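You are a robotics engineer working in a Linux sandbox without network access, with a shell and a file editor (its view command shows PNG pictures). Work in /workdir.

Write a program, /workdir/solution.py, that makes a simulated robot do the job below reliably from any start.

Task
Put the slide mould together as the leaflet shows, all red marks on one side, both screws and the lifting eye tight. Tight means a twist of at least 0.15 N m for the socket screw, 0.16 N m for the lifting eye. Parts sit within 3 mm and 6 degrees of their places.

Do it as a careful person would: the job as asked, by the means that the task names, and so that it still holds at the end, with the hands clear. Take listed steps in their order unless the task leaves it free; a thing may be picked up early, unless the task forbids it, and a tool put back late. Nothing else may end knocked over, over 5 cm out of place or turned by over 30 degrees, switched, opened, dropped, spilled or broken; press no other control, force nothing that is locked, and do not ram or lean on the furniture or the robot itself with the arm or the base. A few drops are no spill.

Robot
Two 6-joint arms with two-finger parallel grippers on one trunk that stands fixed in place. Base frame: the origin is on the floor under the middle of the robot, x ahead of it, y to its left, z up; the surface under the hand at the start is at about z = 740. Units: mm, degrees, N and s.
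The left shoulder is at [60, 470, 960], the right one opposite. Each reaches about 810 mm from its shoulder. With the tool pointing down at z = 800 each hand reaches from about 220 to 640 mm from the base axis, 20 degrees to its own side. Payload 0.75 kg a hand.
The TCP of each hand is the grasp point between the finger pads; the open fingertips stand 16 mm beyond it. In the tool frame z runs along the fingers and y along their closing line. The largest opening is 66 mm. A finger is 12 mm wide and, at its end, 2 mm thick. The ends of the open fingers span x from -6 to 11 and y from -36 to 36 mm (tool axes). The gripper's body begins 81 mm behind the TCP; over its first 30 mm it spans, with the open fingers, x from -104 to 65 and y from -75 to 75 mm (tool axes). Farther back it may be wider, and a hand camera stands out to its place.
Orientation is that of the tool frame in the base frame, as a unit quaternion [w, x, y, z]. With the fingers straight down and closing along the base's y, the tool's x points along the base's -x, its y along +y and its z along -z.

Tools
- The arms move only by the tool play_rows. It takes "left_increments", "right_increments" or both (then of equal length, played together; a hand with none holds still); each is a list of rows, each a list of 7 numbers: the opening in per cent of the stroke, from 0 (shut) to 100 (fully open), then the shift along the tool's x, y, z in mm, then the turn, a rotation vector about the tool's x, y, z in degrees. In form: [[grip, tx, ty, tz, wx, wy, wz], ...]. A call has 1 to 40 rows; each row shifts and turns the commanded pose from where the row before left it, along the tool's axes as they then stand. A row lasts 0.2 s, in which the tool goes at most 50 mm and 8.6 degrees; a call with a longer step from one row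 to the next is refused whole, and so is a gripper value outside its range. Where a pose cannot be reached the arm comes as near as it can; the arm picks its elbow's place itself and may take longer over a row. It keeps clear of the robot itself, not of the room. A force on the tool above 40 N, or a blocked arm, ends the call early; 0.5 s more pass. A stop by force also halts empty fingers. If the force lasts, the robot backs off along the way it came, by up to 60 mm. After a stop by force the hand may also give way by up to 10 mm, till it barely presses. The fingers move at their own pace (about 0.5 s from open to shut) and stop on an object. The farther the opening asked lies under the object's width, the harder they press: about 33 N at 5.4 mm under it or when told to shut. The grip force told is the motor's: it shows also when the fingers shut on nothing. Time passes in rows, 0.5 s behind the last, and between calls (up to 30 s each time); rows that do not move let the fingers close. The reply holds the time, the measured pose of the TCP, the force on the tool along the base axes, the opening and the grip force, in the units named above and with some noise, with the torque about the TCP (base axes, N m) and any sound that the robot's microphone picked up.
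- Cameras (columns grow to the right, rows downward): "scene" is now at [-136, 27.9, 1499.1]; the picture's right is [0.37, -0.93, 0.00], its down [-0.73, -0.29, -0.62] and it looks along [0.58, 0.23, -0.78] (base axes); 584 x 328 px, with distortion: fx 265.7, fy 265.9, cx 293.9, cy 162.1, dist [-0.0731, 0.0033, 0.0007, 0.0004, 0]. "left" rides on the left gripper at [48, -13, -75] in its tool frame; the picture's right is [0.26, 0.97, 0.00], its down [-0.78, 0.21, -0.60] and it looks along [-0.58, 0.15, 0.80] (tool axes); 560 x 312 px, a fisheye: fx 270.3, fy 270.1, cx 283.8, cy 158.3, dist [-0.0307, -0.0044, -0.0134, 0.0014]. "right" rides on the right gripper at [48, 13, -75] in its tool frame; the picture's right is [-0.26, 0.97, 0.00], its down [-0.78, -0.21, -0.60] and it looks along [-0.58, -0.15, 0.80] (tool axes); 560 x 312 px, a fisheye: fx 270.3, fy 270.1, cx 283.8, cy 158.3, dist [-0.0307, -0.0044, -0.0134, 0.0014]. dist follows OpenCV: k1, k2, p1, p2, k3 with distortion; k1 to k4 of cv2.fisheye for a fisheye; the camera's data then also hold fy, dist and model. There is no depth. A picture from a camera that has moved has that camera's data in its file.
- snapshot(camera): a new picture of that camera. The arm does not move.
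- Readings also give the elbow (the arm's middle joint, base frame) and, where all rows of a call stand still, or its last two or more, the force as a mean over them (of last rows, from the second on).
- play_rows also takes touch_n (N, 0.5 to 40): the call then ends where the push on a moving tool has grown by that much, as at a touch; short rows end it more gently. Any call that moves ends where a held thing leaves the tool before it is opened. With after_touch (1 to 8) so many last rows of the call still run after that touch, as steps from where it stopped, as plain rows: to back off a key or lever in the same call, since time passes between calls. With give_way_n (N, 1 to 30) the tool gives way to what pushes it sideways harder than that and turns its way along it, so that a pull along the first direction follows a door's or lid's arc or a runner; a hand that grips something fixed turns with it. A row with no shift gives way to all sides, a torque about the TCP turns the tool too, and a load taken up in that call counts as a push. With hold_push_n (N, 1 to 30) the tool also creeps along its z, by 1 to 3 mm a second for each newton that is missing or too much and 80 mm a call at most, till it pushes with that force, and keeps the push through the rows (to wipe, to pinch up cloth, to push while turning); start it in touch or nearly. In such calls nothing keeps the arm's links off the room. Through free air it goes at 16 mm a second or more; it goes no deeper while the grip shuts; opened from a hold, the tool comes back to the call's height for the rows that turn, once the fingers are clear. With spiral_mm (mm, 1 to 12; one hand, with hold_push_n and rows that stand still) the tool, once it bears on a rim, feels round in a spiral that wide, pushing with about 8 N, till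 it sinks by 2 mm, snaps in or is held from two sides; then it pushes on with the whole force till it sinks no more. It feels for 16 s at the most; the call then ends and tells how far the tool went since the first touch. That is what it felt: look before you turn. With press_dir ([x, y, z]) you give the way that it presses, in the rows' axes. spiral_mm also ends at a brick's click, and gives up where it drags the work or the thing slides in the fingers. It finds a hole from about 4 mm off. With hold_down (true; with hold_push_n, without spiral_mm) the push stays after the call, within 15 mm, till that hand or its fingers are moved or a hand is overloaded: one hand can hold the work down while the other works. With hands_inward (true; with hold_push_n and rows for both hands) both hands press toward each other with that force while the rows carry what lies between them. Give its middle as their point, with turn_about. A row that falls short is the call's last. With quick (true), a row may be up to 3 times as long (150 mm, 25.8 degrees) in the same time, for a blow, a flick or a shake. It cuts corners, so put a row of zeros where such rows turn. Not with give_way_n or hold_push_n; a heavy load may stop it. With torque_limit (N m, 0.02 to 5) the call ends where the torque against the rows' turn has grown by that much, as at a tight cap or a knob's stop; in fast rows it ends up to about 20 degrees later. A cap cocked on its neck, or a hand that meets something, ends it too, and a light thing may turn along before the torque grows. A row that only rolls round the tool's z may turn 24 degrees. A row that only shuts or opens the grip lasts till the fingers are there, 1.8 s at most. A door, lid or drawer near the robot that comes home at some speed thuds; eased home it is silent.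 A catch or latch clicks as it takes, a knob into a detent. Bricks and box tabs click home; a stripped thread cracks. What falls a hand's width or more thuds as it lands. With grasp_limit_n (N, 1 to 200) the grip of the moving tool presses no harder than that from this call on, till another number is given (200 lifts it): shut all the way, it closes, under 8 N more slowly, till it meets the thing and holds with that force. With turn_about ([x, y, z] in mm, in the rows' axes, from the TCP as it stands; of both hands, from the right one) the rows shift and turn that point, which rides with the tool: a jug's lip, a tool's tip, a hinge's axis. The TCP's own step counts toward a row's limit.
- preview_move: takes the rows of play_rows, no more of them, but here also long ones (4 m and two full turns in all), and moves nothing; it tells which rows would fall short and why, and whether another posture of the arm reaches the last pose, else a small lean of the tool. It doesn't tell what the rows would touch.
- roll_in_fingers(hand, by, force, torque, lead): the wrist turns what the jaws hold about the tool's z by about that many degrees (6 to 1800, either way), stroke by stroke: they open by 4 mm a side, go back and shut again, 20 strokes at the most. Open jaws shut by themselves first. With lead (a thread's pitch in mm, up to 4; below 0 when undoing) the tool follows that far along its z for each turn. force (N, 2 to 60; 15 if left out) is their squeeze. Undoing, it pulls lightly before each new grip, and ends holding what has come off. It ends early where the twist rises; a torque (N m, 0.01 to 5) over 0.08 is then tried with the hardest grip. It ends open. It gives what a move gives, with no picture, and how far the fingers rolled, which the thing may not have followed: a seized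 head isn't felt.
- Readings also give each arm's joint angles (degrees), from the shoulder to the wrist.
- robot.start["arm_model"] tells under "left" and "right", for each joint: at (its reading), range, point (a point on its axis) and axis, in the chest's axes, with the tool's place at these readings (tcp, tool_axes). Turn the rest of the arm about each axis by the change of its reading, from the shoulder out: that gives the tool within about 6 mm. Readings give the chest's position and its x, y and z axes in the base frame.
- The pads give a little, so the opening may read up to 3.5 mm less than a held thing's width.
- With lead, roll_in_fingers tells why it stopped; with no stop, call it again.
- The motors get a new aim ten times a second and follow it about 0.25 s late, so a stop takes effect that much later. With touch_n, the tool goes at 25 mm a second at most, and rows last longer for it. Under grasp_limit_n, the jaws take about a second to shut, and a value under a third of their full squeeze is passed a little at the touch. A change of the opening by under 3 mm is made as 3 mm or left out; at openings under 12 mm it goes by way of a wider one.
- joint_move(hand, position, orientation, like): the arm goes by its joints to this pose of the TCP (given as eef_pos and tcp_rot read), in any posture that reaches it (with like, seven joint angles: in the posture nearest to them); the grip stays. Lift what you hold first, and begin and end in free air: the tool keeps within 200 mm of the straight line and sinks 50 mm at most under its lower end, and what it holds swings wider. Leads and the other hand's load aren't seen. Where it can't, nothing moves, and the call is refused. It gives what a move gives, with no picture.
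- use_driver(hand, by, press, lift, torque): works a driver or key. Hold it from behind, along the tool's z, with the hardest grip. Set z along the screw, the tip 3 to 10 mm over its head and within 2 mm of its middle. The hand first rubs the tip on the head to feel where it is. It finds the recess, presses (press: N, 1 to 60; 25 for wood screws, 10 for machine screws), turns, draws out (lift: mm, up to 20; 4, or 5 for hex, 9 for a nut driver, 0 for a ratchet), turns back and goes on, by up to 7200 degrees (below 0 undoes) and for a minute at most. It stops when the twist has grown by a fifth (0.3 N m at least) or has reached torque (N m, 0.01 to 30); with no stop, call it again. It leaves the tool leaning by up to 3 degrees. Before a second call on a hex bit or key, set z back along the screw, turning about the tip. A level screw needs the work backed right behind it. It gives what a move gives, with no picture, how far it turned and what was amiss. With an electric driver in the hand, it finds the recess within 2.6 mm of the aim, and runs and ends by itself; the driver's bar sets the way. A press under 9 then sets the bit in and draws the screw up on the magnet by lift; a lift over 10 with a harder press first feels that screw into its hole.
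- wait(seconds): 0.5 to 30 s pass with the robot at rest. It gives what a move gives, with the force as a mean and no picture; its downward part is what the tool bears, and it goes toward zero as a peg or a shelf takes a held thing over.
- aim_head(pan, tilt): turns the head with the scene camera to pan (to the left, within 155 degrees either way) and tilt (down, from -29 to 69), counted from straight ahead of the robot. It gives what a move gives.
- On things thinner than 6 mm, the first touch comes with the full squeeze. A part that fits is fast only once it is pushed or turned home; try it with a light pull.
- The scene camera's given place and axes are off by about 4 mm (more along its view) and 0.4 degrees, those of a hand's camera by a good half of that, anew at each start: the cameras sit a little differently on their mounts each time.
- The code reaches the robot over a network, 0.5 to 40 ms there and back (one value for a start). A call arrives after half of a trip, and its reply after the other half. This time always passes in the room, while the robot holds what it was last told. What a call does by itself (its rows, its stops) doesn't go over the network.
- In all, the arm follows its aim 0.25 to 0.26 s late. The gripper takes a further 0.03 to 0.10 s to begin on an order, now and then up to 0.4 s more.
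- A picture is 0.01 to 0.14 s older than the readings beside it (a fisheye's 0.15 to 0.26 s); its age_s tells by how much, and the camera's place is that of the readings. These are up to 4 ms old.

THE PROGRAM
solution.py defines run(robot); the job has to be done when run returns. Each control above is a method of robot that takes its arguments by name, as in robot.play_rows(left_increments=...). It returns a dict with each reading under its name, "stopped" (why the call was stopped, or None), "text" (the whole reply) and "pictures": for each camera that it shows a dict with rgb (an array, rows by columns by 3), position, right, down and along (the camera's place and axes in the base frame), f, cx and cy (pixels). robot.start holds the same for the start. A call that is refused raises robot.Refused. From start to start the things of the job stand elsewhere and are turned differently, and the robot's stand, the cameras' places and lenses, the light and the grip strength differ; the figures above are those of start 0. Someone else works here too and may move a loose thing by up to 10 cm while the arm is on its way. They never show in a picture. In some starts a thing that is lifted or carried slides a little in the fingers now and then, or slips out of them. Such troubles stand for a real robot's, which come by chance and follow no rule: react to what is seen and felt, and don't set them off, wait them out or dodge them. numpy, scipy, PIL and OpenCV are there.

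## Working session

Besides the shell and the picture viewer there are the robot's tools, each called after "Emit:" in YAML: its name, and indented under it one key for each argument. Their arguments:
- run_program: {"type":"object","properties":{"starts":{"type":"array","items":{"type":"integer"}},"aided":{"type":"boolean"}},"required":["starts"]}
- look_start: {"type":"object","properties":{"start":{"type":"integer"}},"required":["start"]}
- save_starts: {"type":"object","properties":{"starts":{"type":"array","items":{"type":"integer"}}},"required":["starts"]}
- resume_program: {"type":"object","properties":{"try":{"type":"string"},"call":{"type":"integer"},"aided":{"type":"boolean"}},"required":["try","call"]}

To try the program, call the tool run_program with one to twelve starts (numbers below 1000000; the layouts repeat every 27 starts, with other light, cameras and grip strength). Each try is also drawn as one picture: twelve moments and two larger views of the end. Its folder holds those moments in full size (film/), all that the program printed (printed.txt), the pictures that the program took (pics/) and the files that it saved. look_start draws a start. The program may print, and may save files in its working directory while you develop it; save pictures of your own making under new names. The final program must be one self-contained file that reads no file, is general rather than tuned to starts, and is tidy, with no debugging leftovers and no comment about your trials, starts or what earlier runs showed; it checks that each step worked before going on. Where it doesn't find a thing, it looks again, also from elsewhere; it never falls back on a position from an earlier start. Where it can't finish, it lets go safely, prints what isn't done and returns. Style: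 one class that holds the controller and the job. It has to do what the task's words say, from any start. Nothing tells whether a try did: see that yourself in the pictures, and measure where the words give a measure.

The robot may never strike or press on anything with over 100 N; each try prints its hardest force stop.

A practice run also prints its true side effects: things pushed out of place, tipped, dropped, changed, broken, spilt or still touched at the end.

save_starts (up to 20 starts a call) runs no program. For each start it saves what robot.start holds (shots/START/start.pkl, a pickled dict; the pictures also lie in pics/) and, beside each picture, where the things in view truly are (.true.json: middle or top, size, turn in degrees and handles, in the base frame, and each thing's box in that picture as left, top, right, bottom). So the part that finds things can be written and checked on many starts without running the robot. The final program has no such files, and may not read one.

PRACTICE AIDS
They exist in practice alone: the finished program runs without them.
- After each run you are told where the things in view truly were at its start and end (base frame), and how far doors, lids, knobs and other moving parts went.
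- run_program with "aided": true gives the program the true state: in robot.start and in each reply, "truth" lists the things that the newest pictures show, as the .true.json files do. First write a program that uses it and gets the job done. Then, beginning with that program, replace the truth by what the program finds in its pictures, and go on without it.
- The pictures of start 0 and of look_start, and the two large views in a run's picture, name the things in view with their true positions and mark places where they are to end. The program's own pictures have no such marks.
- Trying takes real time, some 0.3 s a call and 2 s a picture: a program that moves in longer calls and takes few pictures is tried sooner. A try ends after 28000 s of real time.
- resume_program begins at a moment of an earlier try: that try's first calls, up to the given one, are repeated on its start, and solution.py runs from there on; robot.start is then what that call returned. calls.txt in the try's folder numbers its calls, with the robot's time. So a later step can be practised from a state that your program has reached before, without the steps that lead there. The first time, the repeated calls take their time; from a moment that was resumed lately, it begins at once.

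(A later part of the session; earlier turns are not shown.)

```bash
cd /workdir && tail -c +54001 src/f_job.py
```

```text
rror(f'the {part.name} does not go in')
        if seat.thread and part.name == 'eye':
            start = self.tool(arm)
            foot = (goal[:3, 3] + carry(start, arm.hold[:3, 3])) / 2
            self.glide(arm, first_stroke(arm, self.room(), raised(start, -2), foot), free=False)
            part.turned = -turn_of(self.tool(arm) @ inverse(start))[2] % 360
            self.log('  first stroke', part.turned, (self.tool(arm) @ arm.hold - goal)[:3, 3])  #D
            goal = goal @ flat(0, 0, 0, -part.turned)
        part.felt = True
        self.let_go(arm, goal, seat)

    # ------------------------------------------------------------ tightening, pressing and checking

    def tighten(self, part):
        """Turns a screw or the eye, which stands in its thread, stroke by stroke. Tells whether it got tight."""
        seat, room, eye = part.seat, self.room(part), part.name == 'eye'
        foot = carry(self.base.pose, seat.place[:3, 3])
        plans = [plan for plan in (strokes_at(arm, room, foot, eye) for arm in self.arms) if plan]
        if not plans:
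            raise RuntimeError(f'there is no room to turn the {part.name}')
        strokes = min(plans, key=lambda plan: plan.cost)
        arm, facing_now, shift, sag = strokes.arm, heading(part.pose[:3, 1]), np.zeros(3), 0.0
        self.log('STROKES', arm.name, strokes.cost, strokes.lean, len(strokes.poses))  #D

        def next_stroke():
            poses = [shifted(pose, shift + Z * max(0, strokes.fall - part.turned / 360 * PITCH)) for pose in strokes.poses]
            askew = [abs((heading(pose[:3, 1]) - facing_now + 90) % 180 - 90) * eye for pose in poses[:max(1, len(poses) - 4)]]
            return poses[next((index for index, angle in enumerate(askew) if angle < 5.5), int(np.argmin(askew))):]

        def drawn_from(pose):
            """How far the shut fingers are from a pose, along their closing line and in height."""
            error, across = (self.tool(arm) - pose)[:3, 3], unit(pose[:3, 1] * (1, 1, 0))
            return (error @ across * across + error * Z).clip(-3, 3)

        arm.opening = strokes.opening + 6
        self.travel(arm, raised(next_stroke()[0], 40))
        if not self.track(self.look(arm), self.base, widely=False):
            self.keep_up_with(self.look(arm), arm, self.base)
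            raise RuntimeError('the base has been moved')
        shift = (carry(self.base.pose, seat.place[:3, 3]) - foot) * (1, 1, 0)
        self.line(arm, next_stroke()[0], 6, free=False)
        full, stops, tight = 360 * seat.thread / PITCH, [], False
        for _ in range(int(2 * full / (10 * len(strokes.poses))) + 8):
            poses = next_stroke()
            aims = [raised(pose, -sag) for pose in poses]
            self.grip(arm, strokes.opening)
            self.glide(arm, way_back(arm, self.tool(arm), aims), free=False)
            width = self.grip(arm, 0)
            if not -4 < width - strokes.width < 4:
                raise RuntimeError(f'the fingers lost the {part.name} while turning it')
            start, errors = self.joints(arm), [drawn_from(poses[0])]
            twist = np.interp(part.turned - full, (300, 750), TWISTS[part.name])
            stop = self.glide(arm, joint_path(arm, aims[1:]), free=False, torque_limit=float(twist))
            angle = sweep_of(arm, start, self.joints(arm))
            part.turned += angle
            facing_now = heading(self.tool(arm)[:3, 1])
            error = np.mean(errors + [drawn_from(poses[-1])] * (not stop), 0)
            shift, sag = shift + 0.7 * error * (1, 1, 0), np.clip(sag + 0.6 * error[2], -3, 4)
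            self.note_stroke(arm, part, part.turned, angle, width, stop, poses, twist, error, shift, sag)  #D
            stops.append(bool(stop) and 'left the tool' not in stop and angle < (35 if eye else 60))
            tight = stops[-1] and sum(stops[-3:]) > 1 and (part.turned > 0.8 * full or sum(stops[-4:]) == 4)
            if tight:
                break
        self.grip(arm, strokes.opening)
        self.rise(arm, 45)
        part.place = seat.place @ flat(0, 0, -seat.thread, facing_now - 90 - yaw_of(self.base.pose))
        self.settle(self.base, self.base.pose)
        return tight

    def press(self, part):
        """Pushes a part down with the tips of the shut fingers. Gives how far over its seat it is felt to be then."""
        home = self.base.pose @ part.seat.place
        tools = np.array([pose @ new_grasp((0, 0, 0), 0, lean, 0, 0, depth=0).pose
                          for lean in (0, -15, 15, -30, 30) for pose in spins_of(frame(carry(home, part.kind.crown)))])
        room, offers = self.room(part), []
        for arm in self.arms:
            turns = np.array([np.linalg.norm(step_between(self.tool(arm), tool)[3:]) for tool in tools])
            costs = tool_costs(arm, room, raised_all(tools, 2), finger_points(0), 30)
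            costs += turns / 60 + 8 * (1 + tools[:, 2, 2]) + 2 * arm.parked
            offers.append((costs.min(), arm, tools[costs.argmin()]))
        cost, arm, tool = min(offers, key=lambda offer: offer[0])
        height = (part.pose - home)[2, 3]
        if np.isfinite(cost):
            arm.opening = 0
            self.travel(arm, raised(tool, max(0, height) + 25))
            self.line(arm, raised(tool, max(0, height) + 10), 5)
            self.line(arm, raised(tool, -12), 3, free=False)
            self.log('  pressed', (self.tool(arm) - tool)[:3, 3], self.reading(arm, 'ft_force'))  #D
            height = (self.tool(arm) - tool)[2, 3]
            self.line(arm, raised(tool, height + 10), 4, free=False)
            self.line(arm, raised(tool, height + 45), 10)
            arm.opening = 40
        return height

    def finish(self, part):
        """Sees to it that a part in its seat is home there and tight; else it is stuck, and has to be put in anew."""
        def height():
            if not self.inspect(part):
                self.uproot(part)
                raise RuntimeError(f'the {part.name} is not in its place')
            ends = part.kind.points if part.kind.large else [(0, 0, 0)]
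            return (carry(part.place, ends) - carry(seat.place, ends))[:, 2].max() - 0.7 * part.kind.large

        seat, felt, part.felt = part.seat, part.felt, False
        gap = 0.0 if felt and seat.thread else height()
        off = step_between(seat.place, part.place)
        if seat.thread:
            tight = gap < 4 and self.tighten(part)
            gap = 0.0 if tight and part.turned / 360 * PITCH > 0.8 * seat.thread else height() + seat.thread
            part.done = tight and gap < 2
            part.stuck = gap > 2 and (part.turned < 360 or not tight)
        else:
            askew = np.hypot(*off[:2]) > 1.8 if part.name == 'washer' else abs(off[1]) + 1.54 * abs(off[5]) > 2.3
            if part.name in ('washer', 'core') and askew:
                gap = np.inf
            elif part.name != 'washer' and (gap > 2 or part.name.endswith('plug')):
                gap = min(self.press(part), height())
            part.done = gap < 2.5 or part.name == 'washer' and not askew
            part.stuck = not part.done
        if part.done:
            part.place = seat.place @ flat(0, 0, -seat.thread, yaw_of(part.place) * seat.spins)
            self.settle(self.base, self.base.pose)
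        self.note_done(part, gap)  #D

    # ------------------------------------------------------------ the whole job

    def hop(self, part):
        """Takes a part one hop toward its goal; tells whether it is seen to be home there."""
        seat, route = part.goal, next((arm.route for arm in self.arms if arm.part is part), None)
        if not route:
            for thing in [self.base] + [home.on for home in part.homes] + [part.on, part]:
                if thing and thing.pose is None:
                    self.find(thing)
            if part.seat is not seat or part.stuck:
                if part.kind.mass > 0.5:
                    self.survey()
                route = self.plan(part, seat)
                for washer in self.washers_under(seat) if route.seat and part.seat is not seat else []:
                    washer.done = False
                    self.persist(self.hop, washer)
                if not self.take(part, route):
                    return False
        if route and route.seat:
            self.put_in(route.arm, route.seat, route.end)
        elif route:
            self.set_down(route.arm, route.end)
        if part.seat is seat:
            self.finish(part)
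        return part.done

    def put_aside(self, arm):
        """Puts the held part on the table, where there is room and strength for that."""
        kind, room = arm.part.kind, self.room()
        if headroom(room.near, self.tool(arm) @ arm.hold, kind.points) < 15:
            self.rise(arm, 20)
        tool, out = self.tool(arm), distance_from(arm.root[:3, 3])
        least = out(tool[None, :3, 3])[0] - 30 if strain(arm, tool, arm.load) > LIFTABLE + 0.3 else 0
        stations = table_stations(kind, room, kind.rests, [distance_from(tool[:3, 3])])
        if carry(arm.route.start, kind.points)[:, 2].min() < TABLE + 2 and kind.large:
            stations.append(new_station([arm.route.start], cost=4))
        offers = [(cost + station.cost, pose) for station in stations if out(station.poses[:1, :3, 3])[0] > least
                  for cost, pose in zip(grasp_costs(arm, room, station.poses, arm.grasp, None, True), station.poses)]
        cost, pose = min(offers, key=lambda offer: offer[0], default=(np.inf, None))
        if np.isfinite(cost):
            self.set_down(arm, pose)

    def recover(self):
        """After a mishap, empties the hands if that can be done well, and lifts them clear."""
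        for arm in self.arms:
            if arm.part:
                arm.load = load_of(arm.part.kind, arm.hold)
                self.check_grip(arm)
                self.put_aside(arm)
            elif not arm.parked and clearance(arm, self.room(), self.tool(arm)[None], bulk(arm))[0] < 45:
                self.grip(arm, max(arm.opening, min(STROKE, self.reading(arm, 'opening') + 6)))
                self.rise(arm, 50)

    def persist(self, step, *details):
        """Repeats a step, with a recovery after each mishap, till it tells that it is done."""
        trouble = None
        for _ in range(TRIES):
            try:
                if trouble:
                    self.recover()
                trouble = None
                if step(*details):
                    return
            except (RuntimeError, self.robot.Refused) as error:
                trouble = error
                self.log('TROUBLE', trouble)  #D
        raise RuntimeError(trouble or 'a part could not be put in its place')

    def assemble(self, name, seat):
        """Brings the nearest part of that name into its seat, by as many hops and tries as it takes."""
        def remoteness(part):
            return min(np.linalg.norm((part.pose - arm.root)[:2, 3]) for arm in self.arms) if part.pose is not None else 999

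        part = min((thing for thing in self.things if thing.name == name and not thing.done), key=remoteness)
        part.goal = seat
        self.persist(self.hop, part)

    def fetch_early(self, part):
        """Moves a part to a free place if it lies on another, or if the grown mould would bar the way to it.

        Tells whether all is well."""
        if part.pose is None and part.last is None:
            return True
        if part.pose is None:
            self.find(part)
        kind, left = part.kind, self.arms[0].root[:3, 3]
        top = new_body(SHAPES['top plate'], self.base.pose @ dict(STEPS)['top plate'].place)
        rooms = self.room(part), new_room(self.standing(part) + [top], self.wall, self.clutter)
        places = table_stations(kind, rooms[1], kind.rests[:1], [distance_from(left, least=430)])
        places = [pose for place in places if place.cost < 2 for pose in place.poses]
        if not places:
            return True
        stations = [new_station(spins_of(part.pose) if kind.round else [part.pose]), new_station(places)]
        now, later = (min(best_routes(kind, self.arms, room, stations), key=lambda route: route.cost, default=None)
                      for room in rooms)
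        if not now or later and later.cost < now.cost + 12 and not part.on:
            return True
        self.note_route(part, now)  #D
        if self.take(part, now):
            self.set_down(now.arm, now.end)
        return False

    def get_ready(self):
        self.call('aim_head', pan=5, tilt=55)
        self.survey()
        self.calibrate_arms()
        self.survey()
        leftmost = max(carry(thing.pose, thing.kind.points)[:, 1].max() for thing in self.standing())
        self.area = (*TABLE_AREA[:3], leftmost - 20)
        found = [self.locate(thing) for thing in self.things[:8] if thing.pose is None]
        self.chart()
        if all(found):
            self.offside |= cv2.dilate(self.clutter.astype(np.uint8), disc(8)) > 0
        self.ready = True
        self.note_world()  #D
        for name in ('bush', 'eye'):
            self.persist(self.fetch_early, self.thing(name))

    def leave_off(self):
        """Lets go of whatever is held, and takes both hands clear."""
        for attempt in range(4):
            try:
                for arm in self.arms:
                    if arm.part and attempt:
                        self.lay_down(arm)
                self.recover()
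                if not any(arm.part for arm in self.arms):
                    for arm in self.arms:
                        self.park(arm)
                    return
            except (RuntimeError, self.robot.Refused) as trouble:
                print(f'While taking the hands clear: {trouble}.')

    def run(self):
        steps = list(STEPS)
        try:
            self.get_ready()
            while steps:
                self.assemble(*steps[0])
                steps.pop(0)
            print('The mould is put together.')
        except (RuntimeError, self.robot.Refused) as trouble:
            print(f'Stopped: {trouble}. Not done: {", ".join(name for name, _ in steps)}.')
        self.leave_off()


def run(robot):
    MouldJob(robot).run()
```

```bash
cd /workdir && cat dev/x_torque.py; cat dev/build.py
```

```text
STEPS[:]=[s for i,s in enumerate(STEPS) if i in(3,6,7,9,12,14)]
def tighten(s,part):
    room=s.room(part);foot=carry(s.base.pose,part.seat.place[:3,3])
    st=min((p for p in (strokes_at(a,room,foot,False) for a in s.arms) if p),key=lambda p:p.cost);arm=st.arm
    keep=dict(TWISTS);TWISTS['screw']=(.1,.1);ok=_tighten(s,part);TWISTS.update(keep)
    foot=carry(s.base.pose,part.seat.place[:3,3]);st=strokes_at(arm,room,foot,False);P0=st.poses[0];span=min(80,10*len(st.poses)-10)
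    C=Record(shift=np.zeros(3))
    def pose(a,dz=0,dx=0): return shifted(flat(*foot,-a)@frame(-foot)@P0@frame((dx,0,0)),C.shift+dz*Z)
    def path(a,b,step,**k): return joint_path(arm,[pose(x,**k) for x in np.linspace(a,b,int(abs(b-a)/step)+1)[1:]])
    def yaw():
        s.call('snapshot',camera=arm.name);t=_truth('screw',foot+26*Z);return t if t=='T?' else t['yaw']
    at=[0]
    def go(a,**k):
        s.grip(arm,19);s.glide(arm,path(at[0],a+(6 if a>at[0] else -6),8,**k) if abs(a-at[0])>3 else joint_path(arm,[pose(a+10,**k)]),free=False);s.line(arm,pose(a,**k),free=False);at[0]=a
    def stroke(name,a,b,step,limit=None,shut=True,**k):
        go(a,**k)
        if shut: s.grip(arm,0)
        else: arm.opening=0
        q=s.joints(arm);e=(s.tool(arm)-pose(a,**k))[:3,3]
        stop=s.glide(arm,path(a,b,step,**k),free=False,**({'torque_limit':limit} if limit else {}))
        i=len(DBG.calls)-1-bool(stop);r=DBG.calls[i][2];ang=sweep_of(arm,q,s.joints(arm));at[0]=np.clip(a+ang,0,span)
        s.log('X',name,limit,'STOP' if stop else '-','turned %d'%ang,'tq',r[arm.name+'_torque'][2],'F',np.array(r[arm.name+'_ft_force']),'o',r[arm.name+'_opening'],'e',e,'yaw',yaw())
    arm.opening=25;s.line(arm,raised(pose(0),30),free=False);s.line(arm,pose(0),6,free=False)
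    s.log('X start',st.lean,span,ok,part.turned,yaw(),_truth('screw',foot+26*Z))
    undo=lambda:stroke('  undo',span,span-70,8)
    stroke('slip10',0,span,10);s.log('X force',s.reading(arm,'gripper_force'))
    undo()
    for L in(.03,.05,.07,.09,.11,.13,.15,.17): stroke('slow',0,span,1 if L>.04 else 2,L)
    stroke('slip2',0,span,2);stroke('slip10',0,span,10);stroke('slip10',0,span,10)
    for name,step,k in(('s4',4,{}),('s10',10,{}),('high',8,dict(dz=2)),('low',8,dict(dz=-1.5)),('dx+',8,dict(dx=2)),('dx-',8,dict(dx=-2))):
        undo();stroke(name,0,span,step,**k);stroke(name,0,span,step,**k)
    undo();stroke('plain',0,span,8)
    for _ in range(3): stroke('closing',0,span,8,shut=False)
    undo();stroke('plain',0,span,8)
    for _ in range(2):
        go(30);r=s.call('roll_in_fingers',hand=arm.name,by=90,force=40,torque=.2,lead=1.25);arm.aim=None;s.log('X roll',yaw());arm.opening=19;s.sync(arm)
    s.grip(arm,19);s.rise(arm,45);raise KeyboardInterrupt
_tighten=MouldJob.tighten;MouldJob.tighten=tighten
import sys,glob,ast,re
src='\n\n'.join(open(f).read().strip('\n')+'\n' for f in sorted(glob.glob('/workdir/src/[a-f]_*.py')))
if sys.argv[1:2]==['final']:
    src=''.join(l for l in src.splitlines(True) if not l.rstrip().endswith('#D'))
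else:
    src+='\n'+open('/workdir/dev/g_debug.py').read()+'\n'+'\n'.join(sys.argv[1:])+'\n'
ast.parse(src);open('/workdir/solution.py','w').write(src);print(src.count('\n'),'lines')
```

```bash
cd /workdir && cat src/e_plan.py | head -c 29500
```

```text
# ---------------------------------------------------------------- parts and how to hold them

PAD = 3.5
TIPS = np.array([(-1.4, 0, 16), (8.7, 0, 16)])
HOVER = 72.0
HOP_COST = 7.0
HAND_CORNERS = np.array([(x, side * y, z) for side in (1, -1) for x, y, z in (
    (16, 75, -81), (-16, 75, -81), (61, 18, -85), (56, 0, -72), (38, 45, -81), (-45, 45, -95), (-104, 25, -99),
    (-104, 25, -122))])
WRIST = np.vstack([lifted(circle(0, 0, 52, 8), z) for z in (-135, -160)])


def finger_points(opening):
    """Points on the outside of both fingers, in the tool frame."""
    blade = [(x, opening / 2 + y, 16 - up) for up in (0, 3, 7, 13, 22, 36, 58)
             for x in np.linspace(-1.4 - 0.35 * up, 8.7 + 0.19 * up, 3 + up // 12) for y in (0, 1 + 0.42 * up)]
    knuckle = [(x, opening / 2 + 25, z) for x, z in ((28, -50), (0, -60), (-33, -70))]
    return np.vstack([np.array(blade + knuckle) * (1, side, 1) for side in (1, -1)])


def body_points():
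    """Points on the gripper's body, camera and wrist, in the tool frame."""
    rail = [(x, y, z) for x in (-18, 18) for y in np.linspace(-76, 76, 9) for z in (-80, -110)]
    tail = [(x, y, np.interp(x, (-105, -45, -18), (-97, -93, -80))) for x in np.linspace(-105, -30, 5) for y in (-27, 0, 27)]
    camera = [(x, y, z) for x, z in ((42, -72), (58, -71), (66, -88), (75, -130)) for y in (-30, 0, 30)]
    return np.vstack([HAND_CORNERS, rail, tail, camera] + [lifted(circle(0, 0, 50, 8), z) for z in (-160, -220)])


def new_grasp(point, azimuth, lean, width, floor=None, play=14, cost=0.0, depth=4.0, resting=False, firm=False):
    """A pose of the tool in a part's frame: the pads meet at point, or with their tips at the height floor.

    The tool leans about its closing line. play is how much wider than the part the jaws open.
    resting: the tips stand on what the part lies on. firm: a thread can be started with it.
    held is the tool's pose once the part hangs in the fingers."""
    axes = turn(Z * azimuth) @ turn(-Y * lean) @ DOWN
    pose = frame(np.array(point, float) - axes @ (PAD, 0, 16 - depth), axes)
    if floor is not None:
        pose = raised(pose, floor - carry(pose, TIPS)[:, 2].min())
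    opening = min(STROKE, width + play)
    return Record(pose=pose, held=pose, width=width, opening=opening, cost=cost, resting=resting, firm=firm, rough=False,
                  short=max(0, -(floor or 0)), middle=np.array([PAD, 0, 16 - depth]),
                  fingers=np.vstack([finger_points(opening), finger_points(width)[::3]]),
                  snug=finger_points(width + 4))


def upright_grasps(point, width, floor, scale, most, azimuths=(0,), cost=0.0, leans=None, **options):
    """Grasps from above with leans up to most; the risk of a lean grows with its square over scale."""
    return [new_grasp((*point, 0), azimuth, lean, width, floor, cost=cost + (lean / scale) ** 2, **options)
            for azimuth in azimuths for lean in leans or range(-most, most + 1, 6)]


def lying_grasps(height, width, azimuths=(0,), leans=(50, 56, 62, 76, 90, 110, 124, 130), cost=30.0, sides=(1, -1), **options):
    """Grasps across a part that lies on its side."""
    return [new_grasp((0, 0, height), azimuth, lean * side, width, cost=cost, **options)
            for azimuth in azimuths for lean in leans for side in sides]


def rough(grasps):
    """The same grasps, marked as too unsure to put a part into its seat with."""
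    return [Record(**{**vars(grasp), 'rough': True}) for grasp in grasps]


def off_centre(grasps, aside, cost):
    """The same grasps with the jaws set aside along their closing line, so that they draw the part to them as they shut."""
    return [Record(**{**vars(grasp), 'pose': grasp.pose @ frame(aside * Y), 'cost': grasp.cost + cost}) for grasp in grasps]


def wall_grasps(side):
    """Grasps on a long wall of the cavity plate, whose weight will wedge it askew between the fingers.

    The best are set askew from the start; the others keep the hand farther in over the plate."""
    wall = frame((3.5, 43.7 * side, 13))
    askew = shifted(wall, 1.5 * side * Y) @ frame(axes=turn(Z * 6 * side) @ turn(-X * 7 * side)) @ inverse(wall)
    droop = wall @ frame(axes=turn(-X * 2 * side)) @ inverse(wall)
    grasps = []
    for grasp, wide in zip(*(upright_grasps(wall[:2, 3], 34.5, 1, 5, 18, (0, 180), play=play) for play in (14, 32))):
        pose = askew @ grasp.pose
        grasp.pose = raised(pose, 0.6 - carry(pose, grasp.fingers)[:, 2].min())
        grasp.held = wide.held = droop @ grasp.pose
        grasp.cost += 2 * (pose[0, 0] < 0)
        grasps += [grasp] + off_centre([wide], -12 * side * np.sign(pose[1, 1]), 6 + 2 * (pose[0, 0] < 0))
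    return grasps


def on_side(height, angle, middle):
    """The pose on the table of a part that lies on its side."""
    return frame((0, 0, height), turn(X * angle)) @ frame((0, 0, -middle))


def make_kinds():
    """Each kind of part: its colour, mass, grasps, and the ways in which it can rest on the table or perch on an edge."""
    kinds = {}

    def add(name, colour, grasps=(), rests=(np.eye(4),), round_=False, mass=0.0):
        shape = SHAPES[name]
        points = np.vstack([solid.points for solid in shape.solids])
        kinds[name] = Record(name=name, shape=shape, colour=colour, grasps=grasps, rests=rests, round=round_,
                             mass=mass, marks=[marks_of(shape, colour, rest) for rest in rests],
                             points=points, middle=(points.min(0) + points.max(0)) / 2, large=np.ptp(points[:, 0]) > 100,
                             rim=np.vstack([points, shape.edges[::4, :3]]), crown=Z * points[:, 2].max(),
                             perches=(), decks=(), sure=0.5, plain=0.3)

    both, upright = (0, 180), np.eye(4)
    add('base', 'grey')
    add('rack', 'any')
    across = upright_grasps((-5, 0), 52, 1.2, 7, 30, both)
    add('insert', 'light', across + off_centre(across, 4.5, 6) + off_centre(across, -4.5, 6)
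        + upright_grasps((-65.4, 0), 17.3, 1.5, 14, 30, (90, 270), 12, play=10), mass=0.15)
    add('core', 'yellow', upright_grasps((0, 0), 42, 3, 9, 24, both, play=17)
        + rough(upright_grasps((0, 0), 42, 1.5, 9, 0, both, leans=(-48, -42, -36, -30, 30, 36, 42, 48), play=17))
        + upright_grasps((0, 0), 42, 1.5, 9, 0, both, 40, (-36, -30, 30, 36), play=17), mass=0.68)
    add('top plate', 'light', upright_grasps((3, 0), 56, 13.5, 8, 24, both), mass=1.08)
    add('cavity plate', 'light', wall_grasps(1) + wall_grasps(-1), mass=1.39)
    add('pin', 'any', upright_grasps((0, 0), 12, 40, 9, 42) + rough(lying_grasps(36, 12, depth=2)),
        (upright, on_side(6, 90, 30)), True)
    add('screw', 'dark', upright_grasps((0, 0), 13, 45.5, 8, 30, firm=True) + lying_grasps(49, 13, depth=2),
        (upright, on_side(5.4, 86.8, 25)), True)
    add('washer', 'grey', upright_grasps((0, 0), 16, -2.5, 8, 30) + upright_grasps((0, 0), 16, 0, 2.5, 24, cost=2, resting=True),
        round_=True)
    for name, colour, width in (('size plug', 'yellow', 18), ('date plug', 'red', 14)):
        add(name, colour, upright_grasps((0, 0), width, 6.2, 7, 24, cost=1) + upright_grasps((0, 0), width, 2, 9, 30)
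            + rough(lying_grasps(7, width, depth=2)), (upright, on_side(width / 2, 90, 5)), True)
    add('bush', 'dark', upright_grasps((0, 0), 24, 14, 10, 60) + rough(lying_grasps(19, 24)),
        (upright, on_side(12, 90, 15), on_side(12.75, 180, 12.75)), True)
    fallen = on_side(8, 101, 26)
    add('eye', 'grey', upright_grasps((0, 0), 20, 11, 8, 24, both, play=10, resting=True, firm=True)
        + upright_grasps((0, 0), 7.6, 37, 12, 30, both, 9, play=22, firm=True)
        + lying_grasps(33, 36, (270,), range(51, 152, 10), 0, (1,), depth=5)
        + lying_grasps(33, 36, (90,), range(51, 152, 10), 0, (-1,), depth=5), (fallen,))
    further = rough(upright_grasps((0, 0.6), 50, 1.5, 14, 0, both, 8, (-55, -48, -36, 0, 36, 48, 55), play=16))
    for angle in range(-15, 200, 15):
        tube = carry(fallen, (13.2 * np.cos(np.radians(angle)), 0, 33 + 13.2 * np.sin(np.radians(angle))))
        further += upright_grasps(tube[:2], 9.4, max(0.5, tube[2] - 5), 10, 0, (90 - angle, 270 - angle), 3,
                                  (-24, -12, 0, 12, 24, 34, 41, 45, 49), play=14, resting=tube[2] < 6)
    for grasp in further:
        grasp.pose = grasp.held = inverse(fallen) @ grasp.pose
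    kinds['eye'].grasps += further

    for kind in kinds.values():
        kind.slack = (2, 1, 2, 4, 5, 2) if kind.large else (2, 1, 2, 1, 3, 0)
    kinds['eye'].slack, kinds['washer'].slack = (2, 1, 0.7, 4, 2, 3), (2, 1, 0.3, 0.5, 1, 0)
    for name, decks in (('rack', [22]), ('insert', [9]), ('base', [25]), ('cavity plate', [26]), ('top plate', [12, 30])):
        kinds[name].decks = decks
    for name in ('base', 'cavity plate', 'top plate'):
        height = kinds[name].decks[0]
        kinds[name].marks[0].append(('red', 0.3, lifted(np.linspace((-76, -54), (-44, -54), 8), height)))
    kinds['base'].marks[0].append(('light', -0.3, kinds['base'].marks[0][0][2][:20]))
    kinds['cavity plate'].marks[0].append(('grey', -0.4, lifted(np.linspace((-50, 0), (50, 0), 10), 20)))
    kinds['cavity plate'].crown = np.array([0, 44, 26])
    kinds['core'].crown[0] = DOME[0]
    kinds['core'].plain = 0.15
    kinds['eye'].sure, kinds['base'].sure = 0.4, 0.42
    ring, hole, rim = (carry(fallen, np.insert(circle(0, 33, radius, 16), 1, 0, 1)) for radius in (14, 5, 24))
    stem = carry(fallen, [(0, 0, 2), (0, 0, 5), (0, 0, 8), (-7, 0, 13), (7, 0, 13)])
    beside = np.vstack([rim[:11], rim[14:], carry(fallen, [(-11, 0, 2), (11, 0, 2), (0, 0, -6)])])
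    kinds['eye'].marks = [[('grey', 0.65, ring), ('grey', 0.35, stem), ('grey', -0.2, hole), ('grey', -0.4, beside),
                           ('grey', -0.6, lifted(circle(0, 0, 37), 4))]]
    kinds['eye'].perches = (on_side(5.3, 79, 33),)
    kinds['eye'].marks.append([('grey', weight, carry(kinds['eye'].perches[0] @ inverse(fallen), points))
                               for weight, points in ((0.8, stem), (-0.8, beside[-3:]))])
    kinds['washer'].marks[0][0] = ('grey', 1.0, lifted(circle(0, 0, 6.1), 1.6))
    kinds['washer'].marks[0].append(('grey', -0.3, lifted(circle(0, 0, 1.5, 5), 0)))
    kinds['rack'].marks = [[('dark', 0.2, np.array([(25, 0, 22), (75, 0, 22)]))]]
    return kinds


def new_seat(x, y, z, entry, short=0.0, spins=False, tight=False, thread=0.0):
    """A part's place on the base. It first meets the rim entry above that place, and is let go short above it.

    spins: it may face any way. tight: the jaws have little room. thread: how far it is screwed in from there."""
    return Record(place=frame((x, y, z)), entry=entry, short=short, spins=spins, tight=tight, thread=thread)


KINDS = make_kinds()
BODY_POINTS = body_points()
RACKED = ([('pin', (x, 50, 4)) for x in (-75, -25, 25, 75)] + [('screw', (x, 0, 4)) for x in (-75, -25)]
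          + [('washer', (x, -52, 30)) for x in (-75, -25)] + [('size plug', (25, -50, 22)), ('date plug', (75, -50, 22))])
STEPS = ([('insert', new_seat(0, 0, 25, 8)), ('size plug', new_seat(-49, 0, 25, 9, 4, True)),
          ('date plug', new_seat(18, 0, 25, 9, 4, True))]
         + [('pin', new_seat(x, y, 5, 20, 0, True)) for x, y in PIN_HOLES]
         + [('cavity plate', new_seat(0, 0, 25, 43, 6)), ('core', new_seat(0, 0, 42, 6.5, tight=True)),
            ('top plate', new_seat(0, 0, 51, 17)), ('eye', new_seat(*EYE_HOLE, 57.5, 5.5, 0, True, thread=5.5)),
            ('bush', new_seat(*BUSH_HOLE, 52, 11, 0, True))]
         + [('washer', new_seat(x, y, 63, 0, 0.7, True)) for x, y in SCREW_HOLES]
         + [('screw', new_seat(x, y, 24, 40.6, 0, True, thread=4.4)) for x, y in SCREW_HOLES])
EYE_STAND = new_seat(*BUSH_HOLE, 52, 11, 0, True)

# ---------------------------------------------------------------- room

CELL = 2.0
MAP_X, MAP_Y = np.arange(0, 900, CELL), np.arange(-700, 850, CELL)
SWEEP = [np.array([x, y, TABLE]) for x in (290, 520) for y in (-250, -50, 150, 350)]


def disc(diameter):
    cells = 2 * int(round(diameter / CELL / 2)) + 1
    return cv2.getStructuringElement(cv2.MORPH_ELLIPSE, (cells, cells))


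def cells_of(points):
    return (np.clip(np.round((points[..., 0] - MAP_X[0]) / CELL), 0, len(MAP_X) - 1).astype(int),
            np.clip(np.round((points[..., 1] - MAP_Y[0]) / CELL), 0, len(MAP_Y) - 1).astype(int))


def outline_of(points):
    return cv2.convexHull(np.c_[cells_of(points)[::-1]].astype(np.int32))


def table_map(view, known):
    """What the scene picture shows besides the table and known bodies: wide areas, and all that needs a wide berth."""
    strange = sample(view, view.colours['any'] * uncovered(view, known), grid(MAP_X, MAP_Y, TABLE + 4)) > 0.5
    strange = strange.astype(np.uint8)
    for body in known:
        cv2.fillConvexPoly(strange, outline_of(carry(body.pose, body.kind.points)), 0)
    wide = cv2.morphologyEx(cv2.morphologyEx(strange, cv2.MORPH_CLOSE, disc(8)), cv2.MORPH_OPEN, disc(56))
    front = cv2.dilate(wide * (MAP_X < 270)[:, None], disc(8)) > 0
    strange[front & ~np.roll(front, -16, 0)] = 0
    return wide > 0, strange > 0


def back_wall(wide):
    """Heights over the table of the leaflets, which lean back from where the bare table ends."""
    bare = ~wide & (MAP_X > TRUNK_FRONT)[:, None]
    behind = wide & (MAP_X > 530)[:, None] & (np.cumsum(bare, 0) * CELL > 60)
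    behind = cv2.morphologyEx(np.maximum.accumulate(behind, 0).astype(np.uint8), cv2.MORPH_OPEN, np.ones((1, 61)))
    return np.minimum(270, np.cumsum(behind, 0) * CELL * 1.7 + 10 * behind)


def heights_of(bodies, wall):
    """A height map of the leaflets and some bodies."""
    tops = (TABLE + wall).astype(np.float32)
    for body in bodies:
        for solid in body.shape.solids:
            points = carry(body.pose, solid.points)
            layer = np.zeros_like(tops)
            cv2.fillConvexPoly(layer, outline_of(points), points[:, 2].max())
            np.maximum(tops, layer, out=tops)
    return tops


def new_room(bodies, wall, clutter):
    """Height maps of all that stands about, grown a little (near), more (wide) and much (far).

    free tells how far each place is from anything, known or not."""
    tops = heights_of(bodies, wall)
    taken = (tops > TABLE + 0.5) | (cv2.dilate(clutter.astype(np.uint8), np.ones((31, 31))) > 0)
    return Record(near=cv2.dilate(tops, disc(4)), wide=cv2.dilate(tops, disc(12)), far=cv2.dilate(tops, np.ones((21, 21))),
                  free=cv2.distanceTransform((~taken).astype(np.uint8), cv2.DIST_L2, 3).clip(0, 500) * CELL)


def headroom(tops, poses, points):
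    """For each pose, how high the lowest of the points is over a height map."""
    there = spread_over(poses, points)
    return (there[..., 2] - tops[cells_of(there)]).min(-1)


def trunk_gap(arm, poses, points):
    """For each pose of the tool, how far the hand and the points keep from the trunk, truly and as the robot reckons."""
    gaps = np.full(len(poses), 50.0)
    near = (poses[:, 0, 3] < TRUNK_FRONT + 220) & (poses[:, 2, 3] < TRUNK_TOP + 100)
    if near.any():
        there = spread_over(np.array([poses[near], as_read(arm, poses[near])]), np.vstack([points, HAND_CORNERS, WRIST]))
        true, read = np.maximum(there[..., 0] - TRUNK_FRONT, there[..., 2] - TRUNK_TOP).min(-1)
        gaps[near] = np.minimum(true + 4, read)
    return gaps


def clearance(arm, room, poses, points):
    """For each pose of the tool, how far the hand and the points keep from all that stands about."""
    return np.minimum(headroom(room.wide, poses, np.vstack([points, BODY_POINTS])), trunk_gap(arm, poses, points) + 4)


def posture_costs(arm, tools):
    """How awkward each pose of the tool is for an arm; infinite where it is out of reach."""
    joints, spare = solve(arm, tools)
    cost = (4 * ramp(spare, 30, 6) + 20 * ramp(spare, 6, -2) + 3 * ramp(joints[..., 4], 35, 15) + 3 * ramp(np.abs(joints[..., 3]), 70, 160)
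            + np.abs(joints[..., 5]) / 180 + 3 * ramp(np.abs(joints[..., 5]), 145, 165))
    good = (spare > 0) & (joints[..., 4] > 15) & (joints[..., 4] < 119) & (np.abs(joints[..., [3, 5]]) < 165).all(-1)
    return np.where(good, cost, np.inf)


def tool_costs(arm, room, tools, fingers, rise, tight=False):
    """The risk of having the tool at each of many poses, from which it must be able to rise."""
    costs = np.where(tools[:, 2, 2] < -0.4, posture_costs(arm, tools), np.inf)
    reached = np.flatnonzero(np.isfinite(costs))
    tools = tools[reached]
    sunk = -headroom(room.near, tools, fingers) - (6 if tight else 0)
    gap, trunk = headroom(room.wide, tools, BODY_POINTS), trunk_gap(arm, tools, fingers[::2])
    bad = (spread_over(tools, fingers)[..., 2].min(-1) < TABLE - 0.6) | (sunk > 4.5) | (gap < -3)
    bad |= (solve(arm, raised_all(tools, rise))[1] < 3) | (trunk < 0)
    extra = (4 * np.clip(sunk - 0.6, 0, None) + 2 * (headroom(room.wide, tools, fingers) < -0.6)
             + 3 * np.clip(5 - gap, 0, None) + 2 * (headroom(room.far, tools, BODY_POINTS) < 10)
             + 3 * ramp(trunk, 16, 6) + 10 * ramp(trunk, 6, 0))
    costs[reached] += np.where(bad, np.inf, extra)
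    return costs


def grasp_costs(arm, room, poses, grasp, seat, putting):
    """The risk of taking or putting a part with a grasp at each of many poses, on the table or in a seat."""
    if putting and seat and (grasp.rough or seat.thread and not grasp.firm):
        return np.full(len(poses), np.inf)
    tools = poses @ (grasp.held if putting else grasp.pose)
    tools[:, 2, 3] += max(seat.short if seat else 0, grasp.short) if putting else 0
    tight = bool(seat and seat.tight)
    costs = tool_costs(arm, room, tools, grasp.snug if tight else grasp.fingers, lift_from(seat), tight)
    return costs + 6 * ramp(solve(arm, tools)[1], 25, 6) if putting and seat else costs


def lift_from(seat):
    """How far a part is lifted straight up from its seat, or from the table."""
    return max(45, seat.entry + 25 if seat else 0)


def spins_of(pose, step=15):
    return np.array([pose @ flat(0, 0, 0, angle) for angle in range(0, 360, step)])


def new_station(poses, seat=None, cost=0.0):
    """A place for a part, with all the poses that are as good as each other there."""
    return Record(poses=np.array(poses), seat=seat, cost=cost)


def table_stations(kind, room, rests, remotenesses, spacing=30):
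    """Free places on the table where a part can be put down on its way: the best by each measure of remoteness."""
    places = grid(np.arange(240, 560, spacing / 2), np.arange(-400, 640, spacing / 2), TABLE).reshape(-1, 3)
    free = room.free[cells_of(places)]
    narrow = np.ptp(kind.points[:, 1]) / 2
    places, free = places[free > narrow + 7], free[free > narrow + 7]
    chosen, left = [], np.ones(len(places), bool)
    for remoteness in remotenesses:
        most = len(chosen) + 12600 / spacing ** 2
        for index in np.argsort(remoteness(places) - 1.5 * np.minimum(free, narrow + 40)):
            if len(chosen) < most and left[index]:
                chosen.append(places[index])
                left &= np.linalg.norm(places - places[index], axis=1) > spacing - 2
    stations = []
    for rest in rests:
        spinning = kind.round and abs(rest[2, 2]) > 0.9
        for place in chosen:
            for yaw in [0] if spinning else range(0, 360, 15):
                pose = flat(*place, yaw) @ rest
                gap = room.free[cells_of(carry(pose, kind.rim))].min()
                if gap > 6:
                    poses = spins_of(pose, 15 if spinning else 90) if kind.round else [pose]
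                    stations.append(new_station(poses, cost=4 * ramp(gap, 35, 6)))
    return stations


def distance_from(*points, least=0):
    """A measure of remoteness: how far places are from the farthest of some points, or least if that is more."""
    return lambda places: np.max([np.linalg.norm(places[:, :2] - point[:2], axis=1) for point in points], 0).clip(least)


def stations_for(kind, pose, arms, room, spacing):
    """Where a part may be put down: between the arms, or a plate near where it lies; the core by the left arm, too."""
    left, right = (arm.root[:3, 3] for arm in arms)
    if kind.name.endswith('plate'):
        return table_stations(kind, room, kind.rests, [distance_from(pose[:3, 3])], spacing)
    further = [distance_from(left, right + 140 * Y), distance_from(left, least=380)] if kind.name == 'core' else []
    rests = kind.rests[:1 if pose[2, 2] > 0.9 else 2]
    return table_stations(kind, room, rests, [distance_from(left, right, least=450), *further], spacing)


def load_of(kind, hold):
    return Record(place=carry(hold, kind.middle), mass=kind.mass)


def slides_of(room, rim):
    """The shifts over the table for which a part with this rim has room."""
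    shifts = np.array([[turn(Z * angle) @ X * length for length in range(10, 160, 10)] for angle in range(0, 360, 15)])
    gaps = room.free[cells_of(shifts[:, :, None] + rim)].min(-1)
    return shifts[np.minimum.accumulate(gaps, 1) >= min(6, room.free[cells_of(rim)].min())]


def best_slide(arm, room, tool):
    """The shift over the table that best eases the lifting of the part which the tool has just gripped."""
    shifts = np.vstack([0 * Z, slides_of(room, carry(tool @ arm.hold, arm.part.kind.rim))])
    tools = np.array([shifted(tool, shift) for shift in shifts])
    costs = np.maximum(strain(arm, tools, arm.load), LIFTABLE - 0.7) + np.linalg.norm(shifts, axis=1) / 500
    costs[1:] += tool_costs(arm, room, tools[1:], arm.grasp.snug, 45) / 30
    return shifts[costs.argmin()]


def slide_relief(kind, room, station, arm):
    """About how much strain (N m) sliding a part from a station can take off an arm's shoulder."""
    pose = station.poses[0]
    inward = unit((arm.root - pose)[:3, 3] * (1, 1, 0))
    return 0 if station.seat else 0.02 * np.max(slides_of(room, carry(pose, kind.rim)) @ inward, initial=0)


def best_routes(kind, arms, room, stations):
    """For each arm and grasp that can take a part at the first station, the first hop on its least risky way to the last."""
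    options = [(arm, number, grasp) for arm in arms for number, grasp in enumerate(kind.grasps)]
    costs = np.full((len(stations), len(options)), np.inf)
    choice = np.zeros(costs.shape, int)
    groups = {}
    for index, station in enumerate(stations):
        groups.setdefault((index > 0, id(station.seat), len(station.poses)), []).append(index)
    for members in groups.values():
        poses = np.concatenate([stations[index].poses for index in members])
        for column, (arm, _, grasp) in enumerate(options):
            table = grasp_costs(arm, room, poses, grasp, stations[members[0]].seat, members[0] > 0)
            table = table.reshape(len(members), -1)
            costs[members, column], choice[members, column] = table.min(1), table.argmin(1)
    fee = np.array([HOP_COST + grasp.cost for _, _, grasp in options])
    leaving = costs.copy()
    leaving[1:, [grasp.short > 0 for _, _, grasp in options]] = np.inf
    relief = {arm.name: slide_relief(kind, room, stations[0], arm) for arm in arms}
    for column, (arm, _, grasp) in enumerate(options if kind.mass > 0.5 else []):
        tools = np.array([station.poses[index] for station, index in zip(stations, choice[:, column])]) @ grasp.held
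        torques = strain(arm, tools, load_of(kind, inverse(grasp.held)))
        torques[0] -= relief[arm.name]
        leaving[:, column] += 5 * ramp(torques, LIFTABLE - 1, LIFTABLE) + 50 * ramp(torques, LIFTABLE, LIFTABLE + 2)
    remaining = np.full(len(stations), np.inf)
    for _ in range(5):
        remaining[0], remaining[-1] = np.inf, 0
        arrivals = costs + (remaining + [station.cost for station in stations])[:, None]
        totals = leaving + fee + arrivals.min(0)
        remaining = totals.min(1)
    return [Record(arm=arm, number=number, grasp=grasp, cost=totals[0, column], seat=stations[end].seat,
                   start=stations[0].poses[choice[0, column]], end=stations[end].poses[choice[end, column]])
            for column, ((arm, number, grasp), end) in enumerate(zip(options, arrivals.argmin(0)))
            if np.isfinite(totals[0, column])]


# ---------------------------------------------------------------- ways through the air


def bulk(arm):
    """Points, in the tool frame, on the fingers and on what they hold."""
    held = [carry(arm.hold, arm.part.kind.points[::1 + len(arm.part.kind.points) // 200])] if arm.part else []
    return np.vstack([finger_points(arm.opening_read if arm.part else arm.opening)[::2]] + held)


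def way_to(arm, room, start, end):
    """Joint angles for a way from one pose of the tool to another: up, across and down again."""
    points = bulk(arm)
    far = np.linalg.norm((start - end)[:2, 3]) > 130
    heavy = bool(arm.load and arm.load.mass > 0.5)
    wanted = 35 if arm.part and arm.part.kind.large else 14
    best = None
    for level in (80, 110, 140, 180, 230) if far else (0, 40, 80, 110, 140, 180):
        ends = [within_reach(arm, raised(pose, max(0, TABLE + level - carry(pose, points)[:, 2].min())), 8)
                if carry(pose, points)[:, 2].min() < TABLE + level - 3 else pose for pose in (start, end)]
        joints, spare = solve(arm, np.array(ends), 5)
        if spare.min() < 0:
            continue
        change = joints[1] - joints[0]
        count = int(np.abs(change * (1, 1, 1, 0.7, 0.7, 0.6)).max() / (2.2 if heavy else 3.6)) + 2
        share = (0.5 - 0.5 * np.cos(np.linspace(0, np.pi, count + 1)))[1:, None]
        for lead in (0, 1, -1):
            across = joints[0] + change * (share + lead * share * (1 - share) * (1, -1, -1, 0, -1, 0))
            gaps = clearance(arm, room, np.array(ends + [pose_at(arm, angles) for angles in across]), points)
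            gap = min(gaps[2:].min() - min(wanted, gaps[:2].min() - 4), 0) - 0.01 * max(0, wanted - gaps[:2].min()) * far
            if best is None or gap > best[0]:
                best = gap, ends, across
        if best[0] == 0:
            break
    if best is None:
        raise RuntimeError(f'the {arm.name} arm cannot reach there')
    _, ends, across = best
    up = [joint_path(arm, straight(arm, start, ends[0], 18))] if ends[0] is not start else []
    down = [joint_path(arm, straight(arm, ends[1], end, 18))] if ends[1] is not end else []
    return np.vstack(up + [across] + down)


def longest_run(costs, most):
    """First and last index of the cheapest stretch of finite costs, at most so long; longer is much better."""
    best = (np.inf, 0, 0)
    for first in range(len(costs)):
        for last in range(first + 3, min(len(costs), first + most + 1)):
            stretch = costs[first:last + 1]
            best = min(best, (stretch.max() / 2 + stretch.mean() + 90 / (last - first), first, last))
    return best


def strokes_at(arm, room, foot, eye):
    """Poses of the tool, ten degrees apart and clockwise, for a stroke on a screw or the eye that starts at foot.

    They are at the height for its last turns; fall is how much higher they are for its first.
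    On a screw the closing line stays level. The eye's round bar lets the tool roll about a leaning axis."""
    radial = heading(foot - arm.root[:3, 3])
    opening, best = (48 if eye else 19), None
    for lean in range(0, 37, 6) if eye else range(-36, 37, 6):
        if eye:
            leaning = turn(Z * radial) @ turn(-Y * lean) @ DOWN
            turns = [leaning @ turn(Z * roll) for roll in range(-180, 181, 10)]
            poses = np.array([frame(foot + 41.5 * Z - axes @ (2.5, 0, 6), axes) for axes in turns])
        else:
            hold = new_grasp((0, 0, 0), 0, lean, 13, 42.2).pose
            poses = np.array([flat(*foot, radial - angle) @ hold for angle in range(-180, 181, 10)])
        cost, first, last = longest_run(tool_costs(arm, room, poses, finger_points(opening), 20), 19 if eye else 15)
        if eye and last - first < 19:
            continue
        if np.isfinite(cost) and (best is None or cost + (lean / 9) ** 2 < best.cost):
            best = Record(arm=arm, cost=cost + (lean / 9) ** 2, poses=poses[first:last + 1], opening=opening, lean=lean,
                          width=7.6 if eye else 13, fall=4.5 * eye)
    return best


def first_stroke(arm, room, start, foot):
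    """Joint angles that turn a firmly held part clockwise about its own upright axis, as far as there is room."""
    poses = np.array([flat(*foot, -angle) @ frame(-foot) @ start for angle in range(0, 181, 10)])
    joints, spare = solve(arm, poses)
    good = (spare > 4) & (headroom(room.near, poses, BODY_POINTS) > 2) & (np.abs(joints[:, 5] - joints[0, 5]) < 200)
    good &= np.abs(joints[:, 5] - arm.zeros[5]) < 167
    return joints[:max(1, np.argmin(np.r_[good, False]))]


def way_back(arm, start, poses):
    """Joint angles that take the open fingers back along a stroke, to its first pose."""
    joints = joint_path(arm, poses)
    here = joint_path(arm, [start])[0]
    nearest = np.abs(joints[:, 5] - here[5]).argmin()
    count = int(np.abs(joints[nearest] - here).max() / 8) + 1
    middle = carry(poses[nearest], (PAD, 0, 12))
    lead_in = [pose_at(arm, here + (joints[nearest] - here) * (index + 1) / count) for index in range(count)]
    lead_in = [shifted(pose, middle - carry(pose, (PAD, 0, 12))) for pose in lead_in[:-1]]
    return np.vstack(([joint_path(arm, lead_in)] if lead_in else []) + [joints[nearest::-1]])


def sweep_of(arm, start, end):
    """By how many degrees the tool has turned clockwise, s
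```

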